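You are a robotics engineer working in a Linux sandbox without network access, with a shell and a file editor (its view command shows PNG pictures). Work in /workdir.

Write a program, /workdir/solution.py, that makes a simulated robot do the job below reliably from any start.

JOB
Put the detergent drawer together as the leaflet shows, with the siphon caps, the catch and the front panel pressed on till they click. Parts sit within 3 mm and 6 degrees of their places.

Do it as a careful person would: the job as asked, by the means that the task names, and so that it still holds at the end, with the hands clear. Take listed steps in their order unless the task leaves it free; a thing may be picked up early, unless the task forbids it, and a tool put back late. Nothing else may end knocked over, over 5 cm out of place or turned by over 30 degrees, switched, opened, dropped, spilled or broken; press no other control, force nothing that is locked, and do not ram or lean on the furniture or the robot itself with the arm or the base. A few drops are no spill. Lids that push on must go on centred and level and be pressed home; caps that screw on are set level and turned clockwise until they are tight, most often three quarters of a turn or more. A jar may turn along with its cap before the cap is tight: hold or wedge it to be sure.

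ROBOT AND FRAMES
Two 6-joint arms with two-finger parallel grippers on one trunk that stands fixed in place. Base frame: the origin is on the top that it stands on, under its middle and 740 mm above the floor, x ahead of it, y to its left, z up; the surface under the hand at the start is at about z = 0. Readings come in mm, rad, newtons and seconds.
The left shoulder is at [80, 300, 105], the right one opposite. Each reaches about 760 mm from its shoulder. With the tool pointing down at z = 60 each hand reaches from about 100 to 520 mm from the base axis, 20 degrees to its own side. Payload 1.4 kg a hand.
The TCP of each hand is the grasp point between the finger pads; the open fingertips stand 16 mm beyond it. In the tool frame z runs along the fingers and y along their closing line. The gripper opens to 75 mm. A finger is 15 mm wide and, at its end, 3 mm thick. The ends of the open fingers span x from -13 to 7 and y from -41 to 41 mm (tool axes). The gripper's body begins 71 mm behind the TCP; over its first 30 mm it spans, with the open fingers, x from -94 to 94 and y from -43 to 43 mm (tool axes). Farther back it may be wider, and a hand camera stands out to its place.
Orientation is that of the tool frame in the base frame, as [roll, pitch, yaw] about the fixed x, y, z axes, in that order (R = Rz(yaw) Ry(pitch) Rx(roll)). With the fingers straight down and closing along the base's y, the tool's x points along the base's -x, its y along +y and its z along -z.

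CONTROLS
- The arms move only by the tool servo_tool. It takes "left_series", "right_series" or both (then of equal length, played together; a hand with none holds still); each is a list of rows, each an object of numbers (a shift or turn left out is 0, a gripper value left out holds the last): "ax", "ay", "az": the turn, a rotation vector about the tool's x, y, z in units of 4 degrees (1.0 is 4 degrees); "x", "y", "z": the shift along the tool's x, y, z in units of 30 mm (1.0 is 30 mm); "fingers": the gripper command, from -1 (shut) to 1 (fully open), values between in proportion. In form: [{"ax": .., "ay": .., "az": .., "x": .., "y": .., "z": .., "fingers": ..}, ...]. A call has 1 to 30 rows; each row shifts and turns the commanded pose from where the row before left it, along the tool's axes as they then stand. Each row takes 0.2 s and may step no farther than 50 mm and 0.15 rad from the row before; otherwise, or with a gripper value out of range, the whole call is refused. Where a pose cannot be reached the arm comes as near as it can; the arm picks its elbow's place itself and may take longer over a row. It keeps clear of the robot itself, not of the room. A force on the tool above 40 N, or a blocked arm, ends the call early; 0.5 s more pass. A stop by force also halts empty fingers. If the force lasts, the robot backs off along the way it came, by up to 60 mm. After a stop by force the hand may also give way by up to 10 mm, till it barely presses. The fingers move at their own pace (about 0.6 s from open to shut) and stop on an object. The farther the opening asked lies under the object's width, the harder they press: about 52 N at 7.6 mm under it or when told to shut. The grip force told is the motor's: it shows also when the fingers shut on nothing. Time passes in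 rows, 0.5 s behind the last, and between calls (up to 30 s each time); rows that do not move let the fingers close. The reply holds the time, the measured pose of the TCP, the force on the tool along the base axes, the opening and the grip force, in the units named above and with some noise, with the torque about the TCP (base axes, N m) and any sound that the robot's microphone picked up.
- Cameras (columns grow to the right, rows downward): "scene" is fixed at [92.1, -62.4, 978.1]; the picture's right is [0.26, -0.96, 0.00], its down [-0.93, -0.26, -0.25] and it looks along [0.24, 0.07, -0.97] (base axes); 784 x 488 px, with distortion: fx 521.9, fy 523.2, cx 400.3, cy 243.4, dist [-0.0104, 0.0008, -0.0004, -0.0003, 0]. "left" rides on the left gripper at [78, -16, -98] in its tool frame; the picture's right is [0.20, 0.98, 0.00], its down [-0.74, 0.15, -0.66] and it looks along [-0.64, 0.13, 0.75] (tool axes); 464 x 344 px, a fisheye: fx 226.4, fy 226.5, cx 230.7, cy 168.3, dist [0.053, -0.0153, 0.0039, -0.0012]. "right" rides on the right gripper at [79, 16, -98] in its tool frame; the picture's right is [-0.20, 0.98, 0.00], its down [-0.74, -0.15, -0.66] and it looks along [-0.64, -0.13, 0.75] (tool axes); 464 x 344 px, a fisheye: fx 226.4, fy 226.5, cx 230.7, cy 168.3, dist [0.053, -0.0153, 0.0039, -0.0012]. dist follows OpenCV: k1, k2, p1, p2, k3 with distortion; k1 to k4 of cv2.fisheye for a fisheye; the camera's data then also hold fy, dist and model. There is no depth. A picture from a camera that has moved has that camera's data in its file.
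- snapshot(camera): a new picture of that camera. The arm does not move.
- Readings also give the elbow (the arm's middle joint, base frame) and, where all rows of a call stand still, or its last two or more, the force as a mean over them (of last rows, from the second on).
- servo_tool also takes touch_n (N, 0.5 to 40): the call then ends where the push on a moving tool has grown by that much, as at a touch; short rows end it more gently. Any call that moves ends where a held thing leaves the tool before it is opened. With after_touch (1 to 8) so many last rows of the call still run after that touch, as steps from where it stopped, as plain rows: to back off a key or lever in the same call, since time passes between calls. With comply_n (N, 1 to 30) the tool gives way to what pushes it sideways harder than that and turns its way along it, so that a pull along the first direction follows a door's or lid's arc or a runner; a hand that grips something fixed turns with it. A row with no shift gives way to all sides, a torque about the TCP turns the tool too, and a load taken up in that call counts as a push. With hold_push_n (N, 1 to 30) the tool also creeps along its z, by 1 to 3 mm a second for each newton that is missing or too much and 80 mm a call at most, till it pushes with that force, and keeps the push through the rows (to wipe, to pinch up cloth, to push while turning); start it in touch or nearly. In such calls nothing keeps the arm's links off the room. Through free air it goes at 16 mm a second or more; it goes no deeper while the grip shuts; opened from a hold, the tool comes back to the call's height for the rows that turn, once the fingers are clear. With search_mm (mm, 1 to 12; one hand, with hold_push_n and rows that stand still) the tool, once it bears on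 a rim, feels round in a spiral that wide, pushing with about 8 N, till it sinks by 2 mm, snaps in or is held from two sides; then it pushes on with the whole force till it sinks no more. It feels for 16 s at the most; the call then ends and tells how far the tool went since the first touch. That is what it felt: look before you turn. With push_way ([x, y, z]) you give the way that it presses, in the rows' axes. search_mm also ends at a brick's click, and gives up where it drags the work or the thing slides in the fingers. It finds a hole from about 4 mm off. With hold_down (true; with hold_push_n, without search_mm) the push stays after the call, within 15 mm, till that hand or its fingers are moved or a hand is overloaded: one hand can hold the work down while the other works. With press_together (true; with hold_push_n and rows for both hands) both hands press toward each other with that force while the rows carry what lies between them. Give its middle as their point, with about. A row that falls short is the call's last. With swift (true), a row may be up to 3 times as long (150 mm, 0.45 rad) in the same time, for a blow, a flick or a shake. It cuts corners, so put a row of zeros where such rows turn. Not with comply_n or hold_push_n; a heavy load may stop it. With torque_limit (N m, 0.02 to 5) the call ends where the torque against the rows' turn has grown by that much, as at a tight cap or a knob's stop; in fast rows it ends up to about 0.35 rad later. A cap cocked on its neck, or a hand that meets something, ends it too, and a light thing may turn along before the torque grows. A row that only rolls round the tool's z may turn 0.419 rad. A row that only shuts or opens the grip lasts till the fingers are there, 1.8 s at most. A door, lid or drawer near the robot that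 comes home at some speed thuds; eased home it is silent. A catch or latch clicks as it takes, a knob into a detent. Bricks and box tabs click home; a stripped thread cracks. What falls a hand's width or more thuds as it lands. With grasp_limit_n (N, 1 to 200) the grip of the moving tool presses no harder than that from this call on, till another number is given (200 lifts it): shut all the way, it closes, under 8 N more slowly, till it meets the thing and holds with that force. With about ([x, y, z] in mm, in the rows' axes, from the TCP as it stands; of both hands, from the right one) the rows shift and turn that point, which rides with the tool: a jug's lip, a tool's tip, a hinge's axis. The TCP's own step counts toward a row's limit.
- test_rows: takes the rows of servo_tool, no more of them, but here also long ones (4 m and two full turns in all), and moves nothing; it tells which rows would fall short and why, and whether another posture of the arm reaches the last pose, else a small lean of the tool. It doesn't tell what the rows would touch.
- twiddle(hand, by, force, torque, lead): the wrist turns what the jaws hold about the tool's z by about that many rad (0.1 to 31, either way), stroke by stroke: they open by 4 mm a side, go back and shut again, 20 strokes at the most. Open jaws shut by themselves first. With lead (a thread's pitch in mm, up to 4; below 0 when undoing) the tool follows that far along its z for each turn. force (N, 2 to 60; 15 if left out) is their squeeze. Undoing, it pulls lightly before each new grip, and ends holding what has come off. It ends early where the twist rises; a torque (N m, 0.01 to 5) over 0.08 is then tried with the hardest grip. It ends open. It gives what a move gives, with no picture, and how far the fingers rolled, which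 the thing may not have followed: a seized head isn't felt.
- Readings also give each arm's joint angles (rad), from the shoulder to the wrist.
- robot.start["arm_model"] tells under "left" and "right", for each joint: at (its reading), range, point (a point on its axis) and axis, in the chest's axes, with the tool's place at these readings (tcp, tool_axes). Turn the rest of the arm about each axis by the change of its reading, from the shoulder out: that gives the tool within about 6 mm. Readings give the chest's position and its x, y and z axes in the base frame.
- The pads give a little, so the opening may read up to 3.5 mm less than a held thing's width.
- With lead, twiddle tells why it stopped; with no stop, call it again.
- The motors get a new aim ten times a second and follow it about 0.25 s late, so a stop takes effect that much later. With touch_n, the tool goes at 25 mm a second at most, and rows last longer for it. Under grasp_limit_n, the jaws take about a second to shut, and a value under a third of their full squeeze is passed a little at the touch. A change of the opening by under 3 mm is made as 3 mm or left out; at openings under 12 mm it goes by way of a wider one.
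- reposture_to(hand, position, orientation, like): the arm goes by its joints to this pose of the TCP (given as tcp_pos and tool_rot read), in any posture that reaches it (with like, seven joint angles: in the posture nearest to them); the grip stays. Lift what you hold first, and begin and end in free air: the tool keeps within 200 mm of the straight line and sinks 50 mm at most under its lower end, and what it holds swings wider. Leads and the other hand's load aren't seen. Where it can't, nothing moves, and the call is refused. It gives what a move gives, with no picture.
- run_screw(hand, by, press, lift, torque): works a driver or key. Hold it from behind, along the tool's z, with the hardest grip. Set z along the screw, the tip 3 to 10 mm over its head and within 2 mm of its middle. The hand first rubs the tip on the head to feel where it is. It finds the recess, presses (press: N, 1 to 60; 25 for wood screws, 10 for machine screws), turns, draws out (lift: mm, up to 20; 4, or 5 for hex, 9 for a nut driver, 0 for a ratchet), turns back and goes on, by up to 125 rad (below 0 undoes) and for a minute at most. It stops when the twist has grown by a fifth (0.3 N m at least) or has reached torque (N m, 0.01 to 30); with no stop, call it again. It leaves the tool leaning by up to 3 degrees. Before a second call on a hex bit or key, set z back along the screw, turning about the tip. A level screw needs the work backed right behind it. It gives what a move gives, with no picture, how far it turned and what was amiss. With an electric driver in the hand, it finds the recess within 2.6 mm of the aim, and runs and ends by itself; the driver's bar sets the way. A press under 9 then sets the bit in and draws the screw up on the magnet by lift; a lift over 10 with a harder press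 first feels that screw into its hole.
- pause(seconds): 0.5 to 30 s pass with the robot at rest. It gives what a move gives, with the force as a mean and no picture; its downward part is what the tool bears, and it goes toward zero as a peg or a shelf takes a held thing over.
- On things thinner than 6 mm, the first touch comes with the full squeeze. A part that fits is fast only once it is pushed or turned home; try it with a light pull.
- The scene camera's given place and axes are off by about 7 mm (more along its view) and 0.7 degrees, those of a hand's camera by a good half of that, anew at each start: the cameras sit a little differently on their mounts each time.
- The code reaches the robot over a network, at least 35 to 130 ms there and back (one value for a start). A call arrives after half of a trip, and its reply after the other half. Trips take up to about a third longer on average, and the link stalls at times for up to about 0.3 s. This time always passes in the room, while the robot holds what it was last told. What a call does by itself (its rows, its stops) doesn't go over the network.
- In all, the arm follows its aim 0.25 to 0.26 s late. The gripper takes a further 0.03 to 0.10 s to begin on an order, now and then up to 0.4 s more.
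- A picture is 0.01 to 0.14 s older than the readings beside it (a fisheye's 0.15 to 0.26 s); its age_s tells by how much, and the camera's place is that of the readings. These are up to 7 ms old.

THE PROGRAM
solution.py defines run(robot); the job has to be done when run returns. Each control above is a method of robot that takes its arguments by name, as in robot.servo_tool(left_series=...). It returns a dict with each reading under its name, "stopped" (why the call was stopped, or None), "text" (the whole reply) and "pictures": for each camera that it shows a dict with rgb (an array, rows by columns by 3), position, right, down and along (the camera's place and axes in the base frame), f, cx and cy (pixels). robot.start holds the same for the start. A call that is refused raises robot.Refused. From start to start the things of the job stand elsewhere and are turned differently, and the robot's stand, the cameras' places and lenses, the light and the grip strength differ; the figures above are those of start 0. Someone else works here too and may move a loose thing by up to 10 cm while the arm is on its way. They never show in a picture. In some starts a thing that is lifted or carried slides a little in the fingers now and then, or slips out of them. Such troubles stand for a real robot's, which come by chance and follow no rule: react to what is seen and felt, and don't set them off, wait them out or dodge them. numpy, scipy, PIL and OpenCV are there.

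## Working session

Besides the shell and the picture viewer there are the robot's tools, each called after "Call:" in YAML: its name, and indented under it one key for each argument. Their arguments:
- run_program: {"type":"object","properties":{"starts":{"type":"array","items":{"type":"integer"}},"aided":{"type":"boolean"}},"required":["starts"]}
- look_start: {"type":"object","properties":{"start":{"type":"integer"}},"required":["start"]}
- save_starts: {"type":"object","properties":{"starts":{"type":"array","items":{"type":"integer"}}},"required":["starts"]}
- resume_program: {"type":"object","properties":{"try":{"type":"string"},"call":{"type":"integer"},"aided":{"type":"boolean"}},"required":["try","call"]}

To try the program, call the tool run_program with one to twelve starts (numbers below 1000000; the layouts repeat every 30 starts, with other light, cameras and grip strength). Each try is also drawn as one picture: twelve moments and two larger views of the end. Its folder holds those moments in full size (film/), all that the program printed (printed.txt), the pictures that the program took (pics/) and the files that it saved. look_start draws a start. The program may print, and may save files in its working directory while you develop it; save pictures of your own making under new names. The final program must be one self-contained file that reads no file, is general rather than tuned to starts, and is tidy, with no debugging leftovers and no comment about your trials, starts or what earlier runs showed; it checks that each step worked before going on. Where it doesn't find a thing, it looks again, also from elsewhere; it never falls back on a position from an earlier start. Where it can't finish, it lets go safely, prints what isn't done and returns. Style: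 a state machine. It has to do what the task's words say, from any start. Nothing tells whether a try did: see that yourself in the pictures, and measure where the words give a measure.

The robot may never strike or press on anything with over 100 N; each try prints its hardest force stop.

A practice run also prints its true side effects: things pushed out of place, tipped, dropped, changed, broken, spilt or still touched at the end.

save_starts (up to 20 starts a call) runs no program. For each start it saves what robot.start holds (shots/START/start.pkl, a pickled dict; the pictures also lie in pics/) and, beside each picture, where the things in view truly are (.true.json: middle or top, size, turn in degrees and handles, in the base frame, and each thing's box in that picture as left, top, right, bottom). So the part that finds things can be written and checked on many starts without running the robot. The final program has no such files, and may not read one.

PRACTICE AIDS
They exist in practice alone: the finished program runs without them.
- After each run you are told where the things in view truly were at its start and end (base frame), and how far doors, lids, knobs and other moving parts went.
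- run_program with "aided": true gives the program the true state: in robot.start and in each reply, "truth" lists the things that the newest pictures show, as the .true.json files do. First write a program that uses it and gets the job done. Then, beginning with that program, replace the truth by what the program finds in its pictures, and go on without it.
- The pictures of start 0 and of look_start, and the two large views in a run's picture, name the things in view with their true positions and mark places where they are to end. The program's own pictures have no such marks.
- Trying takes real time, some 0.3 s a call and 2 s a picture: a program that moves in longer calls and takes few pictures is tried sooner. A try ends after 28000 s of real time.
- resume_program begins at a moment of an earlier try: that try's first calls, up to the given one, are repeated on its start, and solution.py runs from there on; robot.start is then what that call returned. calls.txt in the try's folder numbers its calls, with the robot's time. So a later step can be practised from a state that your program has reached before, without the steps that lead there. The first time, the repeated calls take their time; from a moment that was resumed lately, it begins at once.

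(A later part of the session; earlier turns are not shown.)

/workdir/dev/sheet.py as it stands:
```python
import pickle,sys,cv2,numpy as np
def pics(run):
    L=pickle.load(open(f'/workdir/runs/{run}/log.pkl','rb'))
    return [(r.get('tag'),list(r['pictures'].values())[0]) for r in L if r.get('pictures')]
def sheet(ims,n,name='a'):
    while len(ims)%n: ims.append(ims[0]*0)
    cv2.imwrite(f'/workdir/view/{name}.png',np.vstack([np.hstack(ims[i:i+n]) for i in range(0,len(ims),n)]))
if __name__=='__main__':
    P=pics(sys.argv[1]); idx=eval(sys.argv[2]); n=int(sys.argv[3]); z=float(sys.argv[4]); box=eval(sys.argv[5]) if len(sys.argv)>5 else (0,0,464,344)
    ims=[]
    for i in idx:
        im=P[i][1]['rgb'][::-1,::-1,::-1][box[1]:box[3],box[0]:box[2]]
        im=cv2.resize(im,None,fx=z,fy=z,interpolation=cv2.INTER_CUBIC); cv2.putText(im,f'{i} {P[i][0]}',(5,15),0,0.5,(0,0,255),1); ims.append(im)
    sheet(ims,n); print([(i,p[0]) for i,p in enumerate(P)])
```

```bash
cd /workdir; cat src/f_belief.py; cat dev/lib.py dev/p1.py dev/guard.py dev/dry.py
```

```text
# ---------------------------------------------------------------- what is where

STATES = 126
DRIFT = 0.005  # rad by which a joint's reading is off, beyond its steady error
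LINKS = [Shape([drum(0, 36, length, 36)], 50) for length in (UPPER_ARM, 252, WRIST)]


class Belief:
    """One Kalman filter over the arms' reading errors and the poses of the cameras and the things."""

    def __init__(self):
        self.cov = np.zeros((STATES, STATES))
        self.members, self.used = [], 0

    def join(self, member, count):
        self.members.append(member)
        self.used += count
        return slice(self.used - count, self.used)

    def update(self, slopes, information, pull):
        """Takes in a measurement of slopes @ state, given as its information and information times residual."""
        gain = self.cov @ slopes.T @ np.linalg.inv(np.eye(len(slopes)) + information @ slopes @ self.cov @ slopes.T)
        step = gain @ pull
        self.cov -= gain @ information @ slopes @ self.cov
        self.cov = (self.cov + self.cov.T) / 2
        for member in self.members:
            member.correct(step[member.rows])


class Frame:
    """An uncertain pose within another frame."""

    def __init__(self, belief, parent, place, cov):
        self.belief, self.rows = belief, belief.join(self, 6)
        self.put(parent, place, cov)

    def put(self, parent, place, cov):
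        self.parent, self.pose = parent, place
        self.belief.cov[self.rows] = self.belief.cov[:, self.rows] = 0
        self.loosen(cov)

    def loosen(self, cov):
        self.belief.cov[self.rows, self.rows] += cov

    def correct(self, step):
        self.pose = self.pose @ nudge(step)

    def world(self):
        return self.parent.world() @ self.pose if self.parent else self.pose

    def motion(self):
        """How the frame moves, in its own axes, with the filter's states."""
        slopes = adjoint(inv(self.pose)) @ self.parent.motion() if self.parent else np.zeros((6, STATES))
        slopes[:, self.rows] += np.eye(6)
        return slopes

    def within(self, other):
        """The pose in another frame, and how that moves with the states."""
        T = inv(other.world()) @ self.world()
        return T, self.motion() - adjoint(inv(T)) @ other.motion()


class Arm(Drive):
    """An arm whose true joint angles are its readings plus a steady and a drifting error."""

    def __init__(self, robot, hand, belief):
        self.belief, self.rows = belief, belief.join(self, 12)
        self.errors, self.q = np.zeros(12), None
        belief.cov[self.rows, self.rows] = np.diag(np.r_[[0.03] * 6, [DRIFT] * 6] ** 2)
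        self.tool = Frame(belief, self, np.eye(4), spread(1.5, 0.4))
        self.camera = Frame(belief, self.tool, drawn_mount(hand), spread(4, 0.4))
        super().__init__(robot, hand)

    def take(self, reply):
        before = self.q
        super().take(reply)
        if before is not None:
            kept = np.exp(-np.linalg.norm(self.q - before) / 1.5 - 0.03)
            rows = slice(self.rows.start + 6, self.rows.stop)
            self.errors[6:] *= kept
            self.belief.cov[rows] *= kept
            self.belief.cov[:, rows] *= kept
            self.belief.cov[rows, rows] += np.eye(6) * DRIFT ** 2 * (1 - kept ** 2)

    def correct(self, step):
        self.errors += step

    def error(self):
        return self.errors[:6] + self.errors[6:]

    def world(self):
        return forward(self.hand, self.q + self.error())

    def motion(self):
        slopes = np.zeros((6, STATES))
        slopes[:, self.rows] = np.tile(jacobian(self.hand, self.q + self.error()), 2)
        return slopes

    def joints_for(self, T):
        """The readings at which the tool truly has these poses."""
        return inverse(self.hand, T @ inv(self.tool.pose)) - self.error()

    def tool_at(self, q):
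        return forward(self.hand, q + self.error()) @ self.tool.pose

    def screens(self):
        """The arm's shapes, with their poses and margins, as they hide things from a camera."""
        places = chain(self.hand, self.q + self.error())[1]
        links = [pose(Rotation.align_vectors([unit(b - a)], [EZ])[0].as_matrix(), a) for a, b in zip(places, places[1:])]
        return [(gripper(round(self.width)), self.tool.world(), 1.5)] + [(s, T, 4) for s, T in zip(LINKS, links)]


class Thing(Frame):
    def __init__(self, belief, name, kind):
        super().__init__(belief, None, np.eye(4), 0)
        self.name, self.kind = name, kind
        self.known = self.fitted = self.handled = False
        self.score = self.look = 0

    def middle(self):
        return apply(self.world(), self.kind.shape.middle)

    def lay(self, place, mm, degrees):
        """Takes it to rest on the table at this pose."""
        self.put(None, place, on_table(place, self.kind, mm, degrees))
        self.known = True


def on_table(T, kind, mm, degrees):
    """Covariance of a pose that may slide and turn on the table."""
    A = adjoint(inv(T) @ pose(None, apply(T, kind.shape.middle)))
    return A @ spread([mm, mm, 0.2], [0.1, 0.1, degrees]) @ A.T


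def apart(kind, a, b):
    """How far the corners of a thing lie apart at two poses, at its best turn."""
    return min(np.linalg.norm(apply(a @ S, kind.surface) - apply(b, kind.surface), axis=1).max() for S in kind.turns)


class World:
    """The things on the table, found and followed in the cameras' pictures."""

    def __init__(self, robot):
        self.robot, self.belief = robot, Belief()
        self.arms = [Arm(robot, hand, self.belief) for hand in HANDS]
        self.overhead = Frame(self.belief, None, View(robot.start["pictures"]["scene"]).told, spread(8, 0.7))
        kinds = {"drawer": DRAWER, "leaflet": LEAFLET, "panel": PANEL, "softener cup": SOFTENER, "bleach cup": BLEACH,
                 "basket": BASKET, "catch": CATCH, "stand": STAND, "gate": GATE, "first cap": CAP, "second cap": CAP}
        self.things = {name: Thing(self.belief, name, kind) for name, kind in kinds.items()}
        self.drawer, self.looks = self.things["drawer"], 0
        for arm in self.arms:
            self.view = View(robot.start["pictures"][arm.hand])
            self.see_fingers(arm)

    def known(self, but=None):
        return [t for t in self.things.values() if t.known and t is not but]

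    def look(self, arm=None, doubt=()):
        """Takes a picture and brings the belief up to date; things in doubt are sought afresh."""
        name = arm.hand if arm else "scene"
        self.view = View(self.robot.snapshot(camera=name)["pictures"][name])
        self.camera = arm.camera if arm else self.overhead
        self.looks += 1
        if arm and arm.grip > 0.95 and arm.width > 74:
            self.see_fingers(arm)
        eye = self.camera.world()[:3, 3]
        order = sorted(self.known(), key=lambda t: (t is not self.drawer, np.linalg.norm(t.middle() - eye) / t.kind.shape.radius))
        missed = [t for t in order if not self.follow(t)]
        if self.drawer in missed or not self.drawer.known:
            self.seek(self.drawer)
        missed = [t for t in missed if t is not self.drawer and not self.follow(t)]
        for thing in self.things.values():
            loose = not thing.fitted and not isinstance(thing.parent and thing.parent.parent, Arm)
            if thing is not self.drawer and loose and (not thing.known or thing in missed or thing in doubt) and self.steady():
                self.seek(thing)

    def seen(self, thing):
        return thing.known and thing.look == self.looks

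    def steady(self):
        """Whether the camera's pose beside the drawer is known well."""
        slopes = self.camera.within(self.drawer)[1][3:]
        return self.drawer.known and np.trace(slopes @ self.belief.cov @ slopes.T) < (2 * DEG) ** 2

    def screens(self, but):
        shapes = [s for arm in self.arms for s in arm.screens()]
        shapes += [(t.kind.shape, t.world(), 0.8 * (but.parent is not t and t.parent is not but)) for t in self.known(but)]
        back = inv(self.camera.world())
        return [(shape, back @ T, margin) for shape, T, margin in shapes]

    def sight(self, thing, T, cov):
        up = (self.camera.world() @ T)[2, :3] if thing.kind is not LEAFLET else unit([0, -0.88, 0.47])
        return Sighting(self.view, thing.kind.shape, thing.kind.colour, T, cov, up, self.screens(thing))

    def fuse(self, sighting, frame, camera, shape):
        """Takes a sighting into the filter, allowing for errors that all its edges share."""
        T, slopes = frame.within(camera)
        mm = 0.001 * np.linalg.norm(apply(T, shape.middle))
        A = adjoint(pose(None, shape.middle))
        damping = np.linalg.inv(np.eye(6) + sighting.information @ A @ spread(mm, mm / shape.radius / DEG) @ A.T)
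        pull = sighting.pull + sighting.information @ offset(inv(T) @ sighting.pose)
        self.belief.update(slopes, damping @ sighting.information, damping @ pull)

    def see_fingers(self, arm):
        T, slopes = arm.tool.within(arm.camera)
        shape = finger_ends(75)
        sighting = Sighting(self.view, shape, DARK, T, slopes @ self.belief.cov @ slopes.T + spread(0.3, 0.01), -EZ)
        if sighting.score > 0.4:
            self.fuse(sighting, arm.tool, arm.camera, shape)

    def follow(self, thing):
        """Fits a thing near where it is thought to be; false if the picture should show it there but doesn't."""
        T, slopes = thing.within(self.camera)
        shape = thing.kind.shape
        distance = np.linalg.norm(apply(T, shape.middle))
        if self.seen(thing) or shape.radius / distance * self.view.focal[0] < 7:
            return True
        cov = slopes @ self.belief.cov @ slopes.T
        if thing is not self.drawer and np.trace(cov[:3, :3]) > shape.radius ** 2 and not self.steady():
            return True
        sighting = self.sight(thing, T, cov * 1.5 + spread(0.2, 0.2))
        if sighting.length < 40 or sighting.seen < 0.2:
            return True
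        thing.score = sighting.score
        if sighting.score > passing(thing.kind):
            self.fuse(sighting, thing, self.camera, shape)
            thing.look = self.looks
        return self.seen(thing) or sighting.seen < 0.5

    def uncovered(self, thing):
        """The pixels in which a thing may be sought: not the robot's, the leaflet's, or those of its like."""
        view, camera = self.view, self.camera.world()
        uv = np.stack(np.meshgrid(*[np.arange(0.5, n, 2) for n in view.light.shape[::-1]]), -1)
        rays = view.rays(uv).reshape(-1, 3) @ camera[:3, :3].T
        ends = camera[:3, 3] + rays * (camera[2, 3] / np.maximum(-rays[:, 2], 0.05))[:, None]
        free = np.ones(len(ends), bool)
        covers = [s for arm in self.arms for s in arm.screens()]
        covers += [(t.kind.shape.hull, t.world(), 8 if t.kind is LEAFLET else 2) for t in self.known(thing)
                   if (t.kind.colour == thing.kind.colour or t.kind is LEAFLET) and t.kind is not GATE or
                   t.kind is GATE and thing.kind in (CAP, STAND)]
        for shape, T, margin in covers:
            free &= ~shape.hides(apply(inv(T), camera[:3, 3]), apply(inv(T), ends), margin + 1)
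        free = cv2.resize(free.reshape(uv.shape[:2]).astype(np.uint8), view.light.shape[::-1], interpolation=cv2.INTER_NEAREST)
        return (free * view.usable).astype(np.float32)

    def ground(self, uv, height):
        """Where the rays through pixels meet a level."""
        camera = self.camera.world()
        rays = self.view.rays(uv) @ camera[:3, :3].T
        return camera[:3, 3] + rays * ((camera[2, 3] - height) / np.maximum(-rays[..., 2], 0.05))[..., None]

    def seeds(self, kind, share):
        """Places on the table where the picture has much of a colour."""
        if kind is LEAFLET:
            return np.array(grid(range(520, 740, 50), range(-420, 321, 50), [0]), float)
        rows, columns = np.nonzero(cv2.erode((share > 0.5).astype(np.uint8), np.ones((3, 3), np.uint8)))
        places = self.ground(np.c_[columns, rows], kind.shape.middle[2]) * [1, 1, 0]
        places = places[(places[:, 0] > -20) & (places[:, 0] < 680) & (np.abs(places[:, 1]) < 760)]
        seeds = []
        while len(places) > 8 and len(seeds) < 14:
            near = np.linalg.norm(places[::len(places) // 200 + 1, None] - places, axis=2) < kind.shape.radius * 0.6
            seeds.append(places[near[near.sum(1).argmax()]].mean(0))
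            left = np.linalg.norm(places - seeds[-1], axis=1) > kind.shape.radius * 0.7
            places = places[left]
        return np.array(seeds)

    def guesses(self, thing, share, free):
        """Poses on the table at which a thing's silhouette suits the picture, the best first."""
        kind, view, back = thing.kind, self.view, inv(self.camera.world())
        found = []
        rests = kind.rests if thing.handled else kind.rests[:2 if kind in (PANEL, CATCH, CAP) else 1]
        for seed in self.seeds(kind, share * free):
            for rest in rests:
                period = 15 if kind is CAP and rest[2, 2] > 0.9 else 180 if abs(rest[2, 2]) > 0.9 and len(kind.turns) > 1 else 360
                for yaw in (-97, -90, -83) if kind is LEAFLET else range(0, period, 15):
                    T = pose(about(EZ, yaw), seed) @ rest
                    middle = apply(T, kind.shape.middle)
                    local = apply(back, middle)
                    size = kind.shape.radius / np.linalg.norm(local) * view.focal[0]
                    if size < 7 or local[2] < 0.3 * np.linalg.norm(local) or size > 260:
                        continue
                    score, shift = contrast(view, kind, back @ T, share, free, int(min(size * 0.6, 14 if kind is LEAFLET else 40)))
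                    if score > 0.25:
                        found.append((score, shifted(T, self.ground(view.project(local) + shift, middle[2]) - middle)))
        best = []
        for score, T in sorted(found, key=lambda f: -f[0]):
            same = (apart(kind, T, other) < 0.6 * kind.shape.radius for _, other in best)
            if len(best) < 8 and (not best or score > 0.65 * best[0][0]) and not any(same):
                best.append((score, T))
        return best

    def seek(self, thing):
        """Looks for a thing anywhere in the picture."""
        kind, camera, stand = thing.kind, self.camera, self.things["stand"]
        share, free = self.view.share(kind.colour), self.uncovered(thing)
        if kind is GATE and not thing.handled:
            if stand.known:
                thing.put(stand, SLOT, spread([3, 1, 0.3], [3, 0.3, 1]))
                thing.known = True
                self.follow(thing)
            return
        if kind is CAP and not self.things["gate"].known and not self.things["gate"].handled:
            return
        results = []
        for score, T in self.guesses(thing, share, free):
            guess = inv(camera.world()) @ T
            slopes = adjoint(inv(guess)) @ camera.motion()
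            loose = on_table(T, kind, 20, 4) if kind is LEAFLET else on_table(T, kind, 2 + 0.05 * kind.shape.radius, 6)
            sighting = self.sight(thing, guess, loose + slopes @ self.belief.cov @ slopes.T * (0.05 if self.steady() else 0.5))
            score = contrast(self.view, kind, sighting.pose, share, free, 0)[0]
            if sighting.score > passing(kind) and sighting.seen > 0.6 * kind.enough and score > (0.3 if kind.colour is None else 0.5):
                results.append((sighting.score + score, T, sighting))
        if results:
            _, T, sighting = max(results, key=lambda r: r[0])
            seen = camera.world() @ sighting.pose
            yaw = turn_of(seen[:3, :3] @ T[:3, :3].T)[2]
            level = pose(turn(yaw * EZ) @ T[:3, :3], T[:3, 3])
            shift = (apply(seen, kind.shape.middle) - apply(level, kind.shape.middle)) * [1, 1, 0]
            thing.lay(shifted(level, shift), 60, 20)
            self.fuse(sighting, thing, camera, kind.shape)
            thing.score, thing.look = sighting.score, self.looks
        elif thing.known and not self.seen(thing):
            inside = contrast(self.view, kind, thing.within(camera)[0], share, free, 3)[0]
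            thing.known = inside > 0.2 or kind in (DRAWER, LEAFLET, STAND)


def passing(kind):
    """The share of its edges that a thing has to match."""
    return 0.35 if kind is LEAFLET else 0.45 if kind.colour is None else 0.5


import pickle,time,sys,json,glob,os
for f in sorted(glob.glob('/workdir/src/*.py')): exec(compile(open(f).read(),f,'exec'))
np.set_printoptions(linewidth=200,suppress=True,precision=2)
from sheet import sheet
def overlay(W,z=2):
    v=W.view; im=cv2.resize(v.rgb[:,:,::-1],None,fx=z,fy=z,interpolation=cv2.INTER_CUBIC)
    for t in W.known():
        T=t.within(W.camera)[0]
        try: o=Outline(v,t.kind.shape,t.kind.colour,T,t.world()[2,:3],W.screens(t))
        except Exception as e: continue
        for u in o.uv: cv2.circle(im,tuple(int(a) for a in((u+.5)*z-.5)*16),10,(0,255,0) if W.seen(t) else (0,0,255),-1,cv2.LINE_AA,4)
    return im[::-1,::-1].copy() if v.fisheye else im
NAMES={'drawer':'detergent drawer','leaflet':'detergent drawer leaflet','panel':'drawer front panel','basket':'tablet basket','catch':'release catch','gate':'liquid gate','first cap':'siphon cap','second cap':'siphon cap'}
def versus(W,truth):
    out=[]
    for n,t in W.things.items():
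        c=[x for x in truth if x['name']==NAMES.get(n,n)]
        if not t.known: out.append(n+':?'); continue
        if not c: continue
        m=t.middle(); x=min(c,key=lambda x:np.linalg.norm(m-x['centre'])); tilt=np.degrees(np.arccos(np.clip(t.world()[2,2],-1,1)))
        out.append(f"{n}:{np.linalg.norm((m-x['centre'])[:2]):.0f}"+('' if abs(tilt-x['tilt'])<10 else ' TILT')+f"({t.score:.2f}{'*' if W.seen(t) else ''})")
    return ' '.join(out)
from lib import *
from cam import truth
ims=[]
for run in sys.argv[1:]:
    L=pickle.load(open(f'/workdir/runs/{run}/log.pkl','rb')); TR=truth(int(run.split('start')[1])%30)
    class R:
        start=L[0]['reply']
        def snapshot(s,camera): return cur['reply']
    W=World(R()); print(run,[offset(inv(drawn_mount(a.hand))@a.camera.pose)[:3] for a in W.arms])
    for i in(4,5,1,2,3):
        cur=L[i]
        for a in W.arms:
            T=forward(a.hand,cur['q'][a.hand]); a.take({a.hand+'_tool_rot':Rotation.from_matrix(T[:3,:3]).as_euler('xyz'),a.hand+'_tcp_pos':T[:3,3],a.hand+'_gripper_width':75})
        t=time.time(); W.look({a.hand:a for a in W.arms}.get(cur['kind'])); print(' ',cur['kind'],'%.1fs'%(time.time()-t),versus(W,TR))
        if i!=3: ims.append(overlay(W,1))
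    print('  ',[a.errors[:6]*1000 for a in W.arms])
sheet(ims,4)


# ---- development only: watchdog
import faulthandler as _fh, time as _time, sys as _sys
_inner_run = run
class _Guarded:
    def __init__(s, robot, limit):
        s._r, s._end = robot, _time.time() + limit
        s.start, s.Refused = robot.start, robot.Refused
    def __getattr__(s, name):
        def call(**k):
            if _time.time() > s._end: raise SystemExit('watchdog: whole run too long')
            _fh.dump_traceback_later(400, exit=True, file=_sys.__stderr__)
            r = getattr(s._r, name)(**k)
            _fh.dump_traceback_later(150, exit=True, file=_sys.__stderr__)
            return r
        return call
def run(robot):
    _fh.dump_traceback_later(150, exit=True, file=_sys.__stderr__)
    try: _inner_run(_Guarded(robot, globals().get('LIMIT', 600)))
    finally: _fh.cancel_dump_traceback_later()
"kinematic stand-in for the robot, to catch crashes and endless loops before a real try"
import sys,os,pickle
exec(open('/workdir/solution.py').read())
class Fake:
    class Refused(Exception): pass
    def __init__(s):
        s.start=pickle.load(open('/workdir/shots/0/start.pkl','rb')); s.r=dict(s.start); s.n=0
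        s.T={h:pose(Rotation.from_euler('xyz',s.r[h+'_tool_rot']).as_matrix(),s.r[h+'_tcp_pos']) for h in HANDS}
    def servo_tool(s,**k):
        s.r=dict(s.r,stopped=None,text='')
        for h in HANDS:
            for r in k.get(h+'_series',[]):
                v=np.array([r.get(a,0) for a in('x','y','z','ax','ay','az')])*np.r_[[30]*3,[4*DEG]*3]; assert np.linalg.norm(v[:3])<50 and np.linalg.norm(v[3:])<.15
                s.T[h]=s.T[h]@nudge(v); s.n+=1
            s.r[h+'_tcp_pos']=s.T[h][:3,3].tolist(); s.r[h+'_tool_rot']=Rotation.from_matrix(s.T[h][:3,:3]).as_euler('xyz').tolist()
        return s.r
    def snapshot(s,camera): return dict(pictures={camera:s.start['pictures'][camera]},stopped=None,text='')
os.chdir('/tmp'); f=Fake(); run(f); print('dry run ended, rows',f.n)
```

View /workdir/start0/pics/000_scene.png

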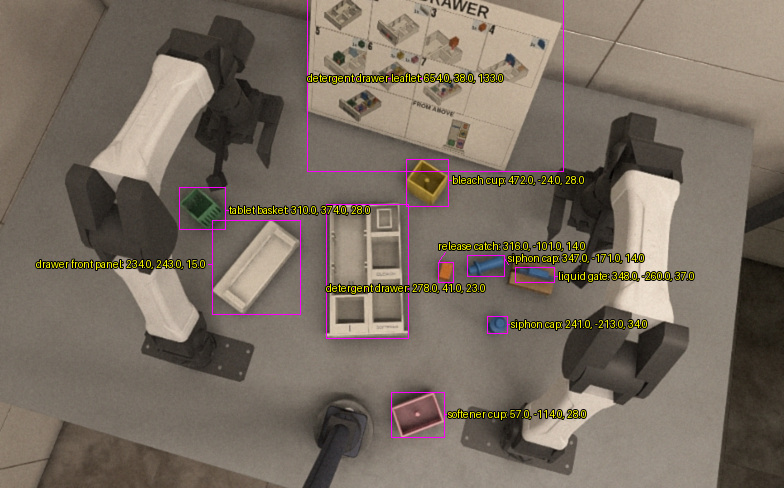

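View /workdir/view/a.png

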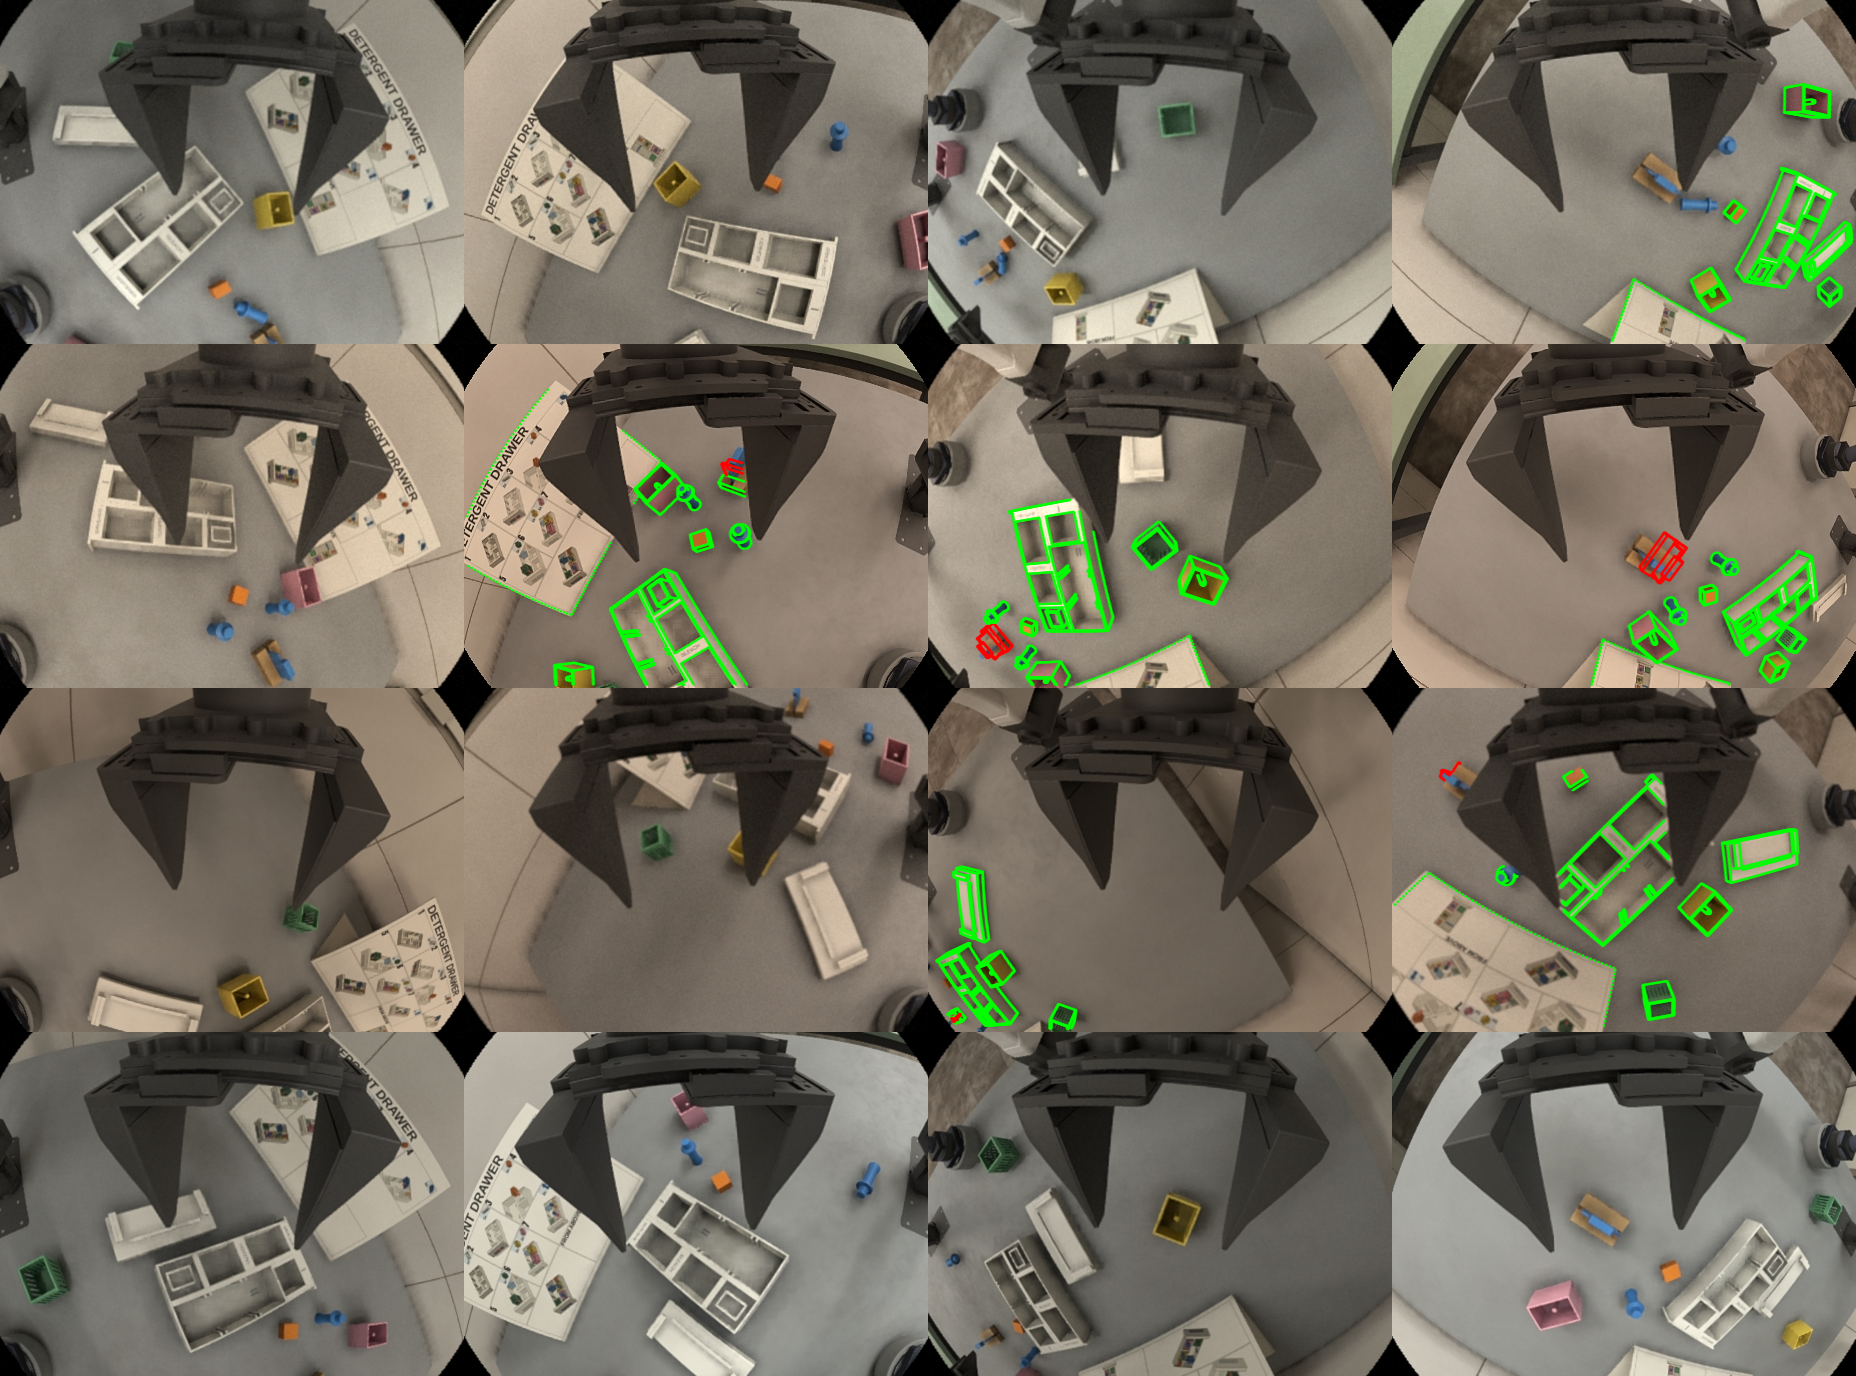

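```bash
cd /workdir; cat dev/sheet.py dev/cam.py dev/y1.py dev/y2.py; cat shots/0/pics/000_scene.true.json | head -c 3500
```

```text
import pickle,sys,cv2,numpy as np
def pics(run):
    L=pickle.load(open(f'/workdir/runs/{run}/log.pkl','rb'))
    return [(r.get('tag'),list(r['pictures'].values())[0]) for r in L if r.get('pictures')]
def sheet(ims,n,name='a'):
    while len(ims)%n: ims.append(ims[0]*0)
    cv2.imwrite(f'/workdir/view/{name}.png',np.vstack([np.hstack(ims[i:i+n]) for i in range(0,len(ims),n)]))
if __name__=='__main__':
    P=pics(sys.argv[1]); idx=eval(sys.argv[2]); n=int(sys.argv[3]); z=float(sys.argv[4]); box=eval(sys.argv[5]) if len(sys.argv)>5 else (0,0,464,344)
    ims=[]
    for i in idx:
        im=P[i][1]['rgb'][::-1,::-1,::-1][box[1]:box[3],box[0]:box[2]]
        im=cv2.resize(im,None,fx=z,fy=z,interpolation=cv2.INTER_CUBIC); cv2.putText(im,f'{i} {P[i][0]}',(5,15),0,0.5,(0,0,255),1); ims.append(im)
    sheet(ims,n); print([(i,p[0]) for i,p in enumerate(P)])
import numpy as np, cv2, pickle, json
from scipy.spatial.transform import Rotation as Rot
def project(c,P):
    P=np.asarray(P,float); R=np.array([c['right'],c['down'],c['along']]); X=(P-np.array(c['position']))@R.T
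    d=c['dist']
    if c['model']=='fisheye':
        r=np.hypot(X[...,0],X[...,1])+1e-9; t=np.arctan2(r,X[...,2]); td=t*(1+d[0]*t**2+d[1]*t**4+d[2]*t**6+d[3]*t**8)
        x,y=X[...,0]/r*td,X[...,1]/r*td
    else:
        a,b=X[...,0]/X[...,2],X[...,1]/X[...,2]; r2=a*a+b*b; k=1+d[0]*r2+d[1]*r2*r2+d[4]*r2**3
        x=a*k+2*d[2]*a*b+d[3]*(r2+2*a*a); y=b*k+d[2]*(r2+2*b*b)+2*d[3]*a*b
    return np.stack([c['f']*x+c['cx'],c['fy']*y+c['cy']],-1)
def warp(c,O,U,V,w,h,res):
    u,v=np.meshgrid(np.arange(0,w,res),np.arange(0,h,res))
    P=np.array(O)+u[...,None]*np.array(U)+v[...,None]*np.array(V)
    m=project(c,P).astype(np.float32)
    return cv2.remap(c['rgb'],m[...,0],m[...,1],cv2.INTER_CUBIC)
def start(s): return pickle.load(open(f'/workdir/shots/{s}/start.pkl','rb'))
def truth(s):
    T={}
    for c in('scene','left','right'):
        for i,t in enumerate(json.load(open(f'/workdir/shots/{s}/pics/000_{c}.true.json'))['things']):
            T[(t['name'],tuple(t['centre']))]=t
    return list(T.values())
import pickle
def run(robot):
    D={h:Drive(robot,h) for h in HANDS}; log=[dict(kind='start',reply=robot.start)]
    def go(h,*path):
        d=D[h]; q0=d.q; ok=d.follow([np.array(q,float) for q in path]); print(h,ok,((d.q-path[-1])*1000).round(),(d.play*1000).round(),d.reply['time_s'],'' if ok else d.reply['text'][:300])
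    def snap(c): r=robot.snapshot(camera=c); log.append(dict(kind=c,reply=r,q={h:D[h].q for h in HANDS}))
    A=[-0.70,-0.25,1.95,1.2,0.7,1.8]; B=[0.63,0,1.4,1.3,1.32,1.45]; C=[0.46,-0.19,2.0,1.36,2.24,-1.6]; P=PARKED+[-.6,0,0,0,0,0]
    for h in HANDS: q=D[h].q; go(h,q*[1,0,1,1,1,1]+[0,-0.25,0,0,0,0],A); snap(h)
    snap('scene')
    for h in HANDS: go(h,B); snap(h); go(h,P)
    pickle.dump(log,open('log.pkl','wb'))
import pickle
def run(robot):
    D={h:Drive(robot,h) for h in HANDS}; log=[]; rng=np.random.default_rng(1)
    Drive.learn=lambda s,t:None
    def rec(d,tag): log.append(dict(tag=tag,h=d.hand,aim=d.aim.copy(),q=d.q,way=d.way.copy(),reply=d.reply))
    for h in HANDS: d=D[h]; rec(d,'start'); d.follow([d.q*[1,0,1,1,1,1]+[0,-0.25,0,0,0,0],PARKED]); rec(d,'free')
    h='left'; d=D[h]; P=np.vstack([body_points(h,75),tip_points(75)]); n=0
    def safe(Q):
        T=forward(h,Q); W=P@T[:,:3,:3].transpose(0,2,1)+T[:,None,:3,3]
        return ((W[...,2]>100)&((W[...,0]<500)|(W[...,2]>310))&(W[...,1]>0)&(W[...,1]<620)&(W[...,0]>150)&(W[...,0]<680)).all()
    for _ in range(20000):
        if n>=24: break
        q=np.clip(d.q+rng.normal(size=6)*[.3,.4,.4,.5,.5,1],[-.8,-.3,.6,0,.6,-1.9],[.8,1.1,2.1,1.45,2.5,1.9])
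        if np.abs(q-d.q).min()>.06 and safe(np.linspace(d.q,q,12)) and (n%3==0 or forward(h,q)[2,3]<200): d.follow([q]); rec(d,'free'); n+=1
    d.follow([PARKED+[-.6,0,0,0,0,0]],0); rec(d,'free')
    down=np.diag([-1.,1,-1])
    for R,p in((about(EZ,45)@down,[300,540,16]),(about(EZ,20)@about(EY,-30)@down,[470,520,17]),(about(EZ,45)@about(EX,30)@down,[330,520,17])):
        T=pose(R,p); at=lambda z:inverse(h,shifted(T,[0,0,z]))
        d.follow([at(70)+[0,-.2,0,0,0,0],at(60)]); d.follow([at(z) for z in(45,30,20)]); rec(d,'free')
        for z in(5,-10,-20,-30): d.follow([(d.aim+SAG-d.way*d.play+at(z))/2,at(z)][1:]) if z==5 else d.send(d.rows_to([at(z)-SAG+d.way*d.play])+[{},{}]); rec(d,'press'); print(z,forward(h,d.q)[:3,3].round(1),d.reply['left_contact_force'],d.reply['left_moment'],d.reply['stopped'])
        d.follow([at(60)]); rec(d,'free')
    d.follow([at(z) for z in(45,30,20)]); rec(d,'free')
    for f in(8,20,30):
        d.send([{}]*8,hold_push_n=f,push_way=(-R[2]).tolist()); rec(d,'hold'); print(d.reply['text'])
    d.send([{}]*3); rec(d,'after'); print(d.reply['text'])
    pickle.dump(log,open('log.pkl','wb'))
{"time_s": 0.0, "things": [{"name": "detergent drawer", "centre": [278.0, 41.0, 23.0], "size": [144.0, 240.0, 46.0], "yaw": -73.0, "tilt": 0, "foot_top_z": [0.0, 46.0], "box": [326, 204, 408, 338]}, {"name": "softener cup", "centre": [57.0, -114.0, 28.0], "size": [50.0, 76.0, 56.0], "yaw": -145.0, "tilt": 0, "foot_top_z": [0.0, 56.0], "box": [391, 392, 444, 437]}, {"name": "bleach cup", "centre": [472.0, -24.0, 28.0], "size": [50.0, 60.0, 56.0], "yaw": -19.0, "tilt": 0, "foot_top_z": [0.0, 56.0], "box": [406, 159, 448, 206]}, {"name": "tablet basket", "centre": [310.0, 374.0, 28.0], "size": [50.0, 46.0, 56.0], "yaw": 64.0, "tilt": 0, "foot_top_z": [0.0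, 56.0], "box": [179, 187, 225, 229]}, {"name": "liquid gate", "centre": [348.0, -260.0, 37.0], "size": [64.0, 12.0, 62.0], "yaw": -90.0, "tilt": 3, "foot_top_z": [6.0, 68.0], "box": [515, 267, 554, 282]}, {"name": "siphon cap", "centre": [241.0, -213.0, 34.0], "size": [30.0, 30.0, 67.0], "yaw": -108.0, "tilt": 0, "foot_top_z": [0.0, 67.0], "box": [487, 316, 507, 333]}, {"name": "siphon cap", "centre": [347.0, -171.0, 14.0], "size": [30.0, 30.0, 67.0], "yaw": -56.0, "tilt": 86, "foot_top_z": [-3.0, 31.0], "box": [467, 255, 504, 276]}, {"name": "release catch", "centre": [316.0, -101.0, 14.0], "size": [20.0, 30.0, 28.0], "yaw": -91.0, "tilt": 0, "foot_top_z": [0.0, 28.0], "box": [438, 262, 453, 282]}, {"name": "drawer front panel", "centre": [234.0, 243.0, 15.0], "size": [170.0, 29.0, 72.0], "yaw": 159.0, "tilt": 90, "foot_top_z": [0.0, 29.0], "box": [212, 220, 300, 314]}, {"name": "detergent drawer leaflet", "centre": [654.0, 38.0, 133.0], "size": [420.0, 193.0, 265.0], "yaw": -93.0, "tilt": 0, "foot_top_z": [0.0, 265.0], "box": [307, -9, 563, 171]}]}
```

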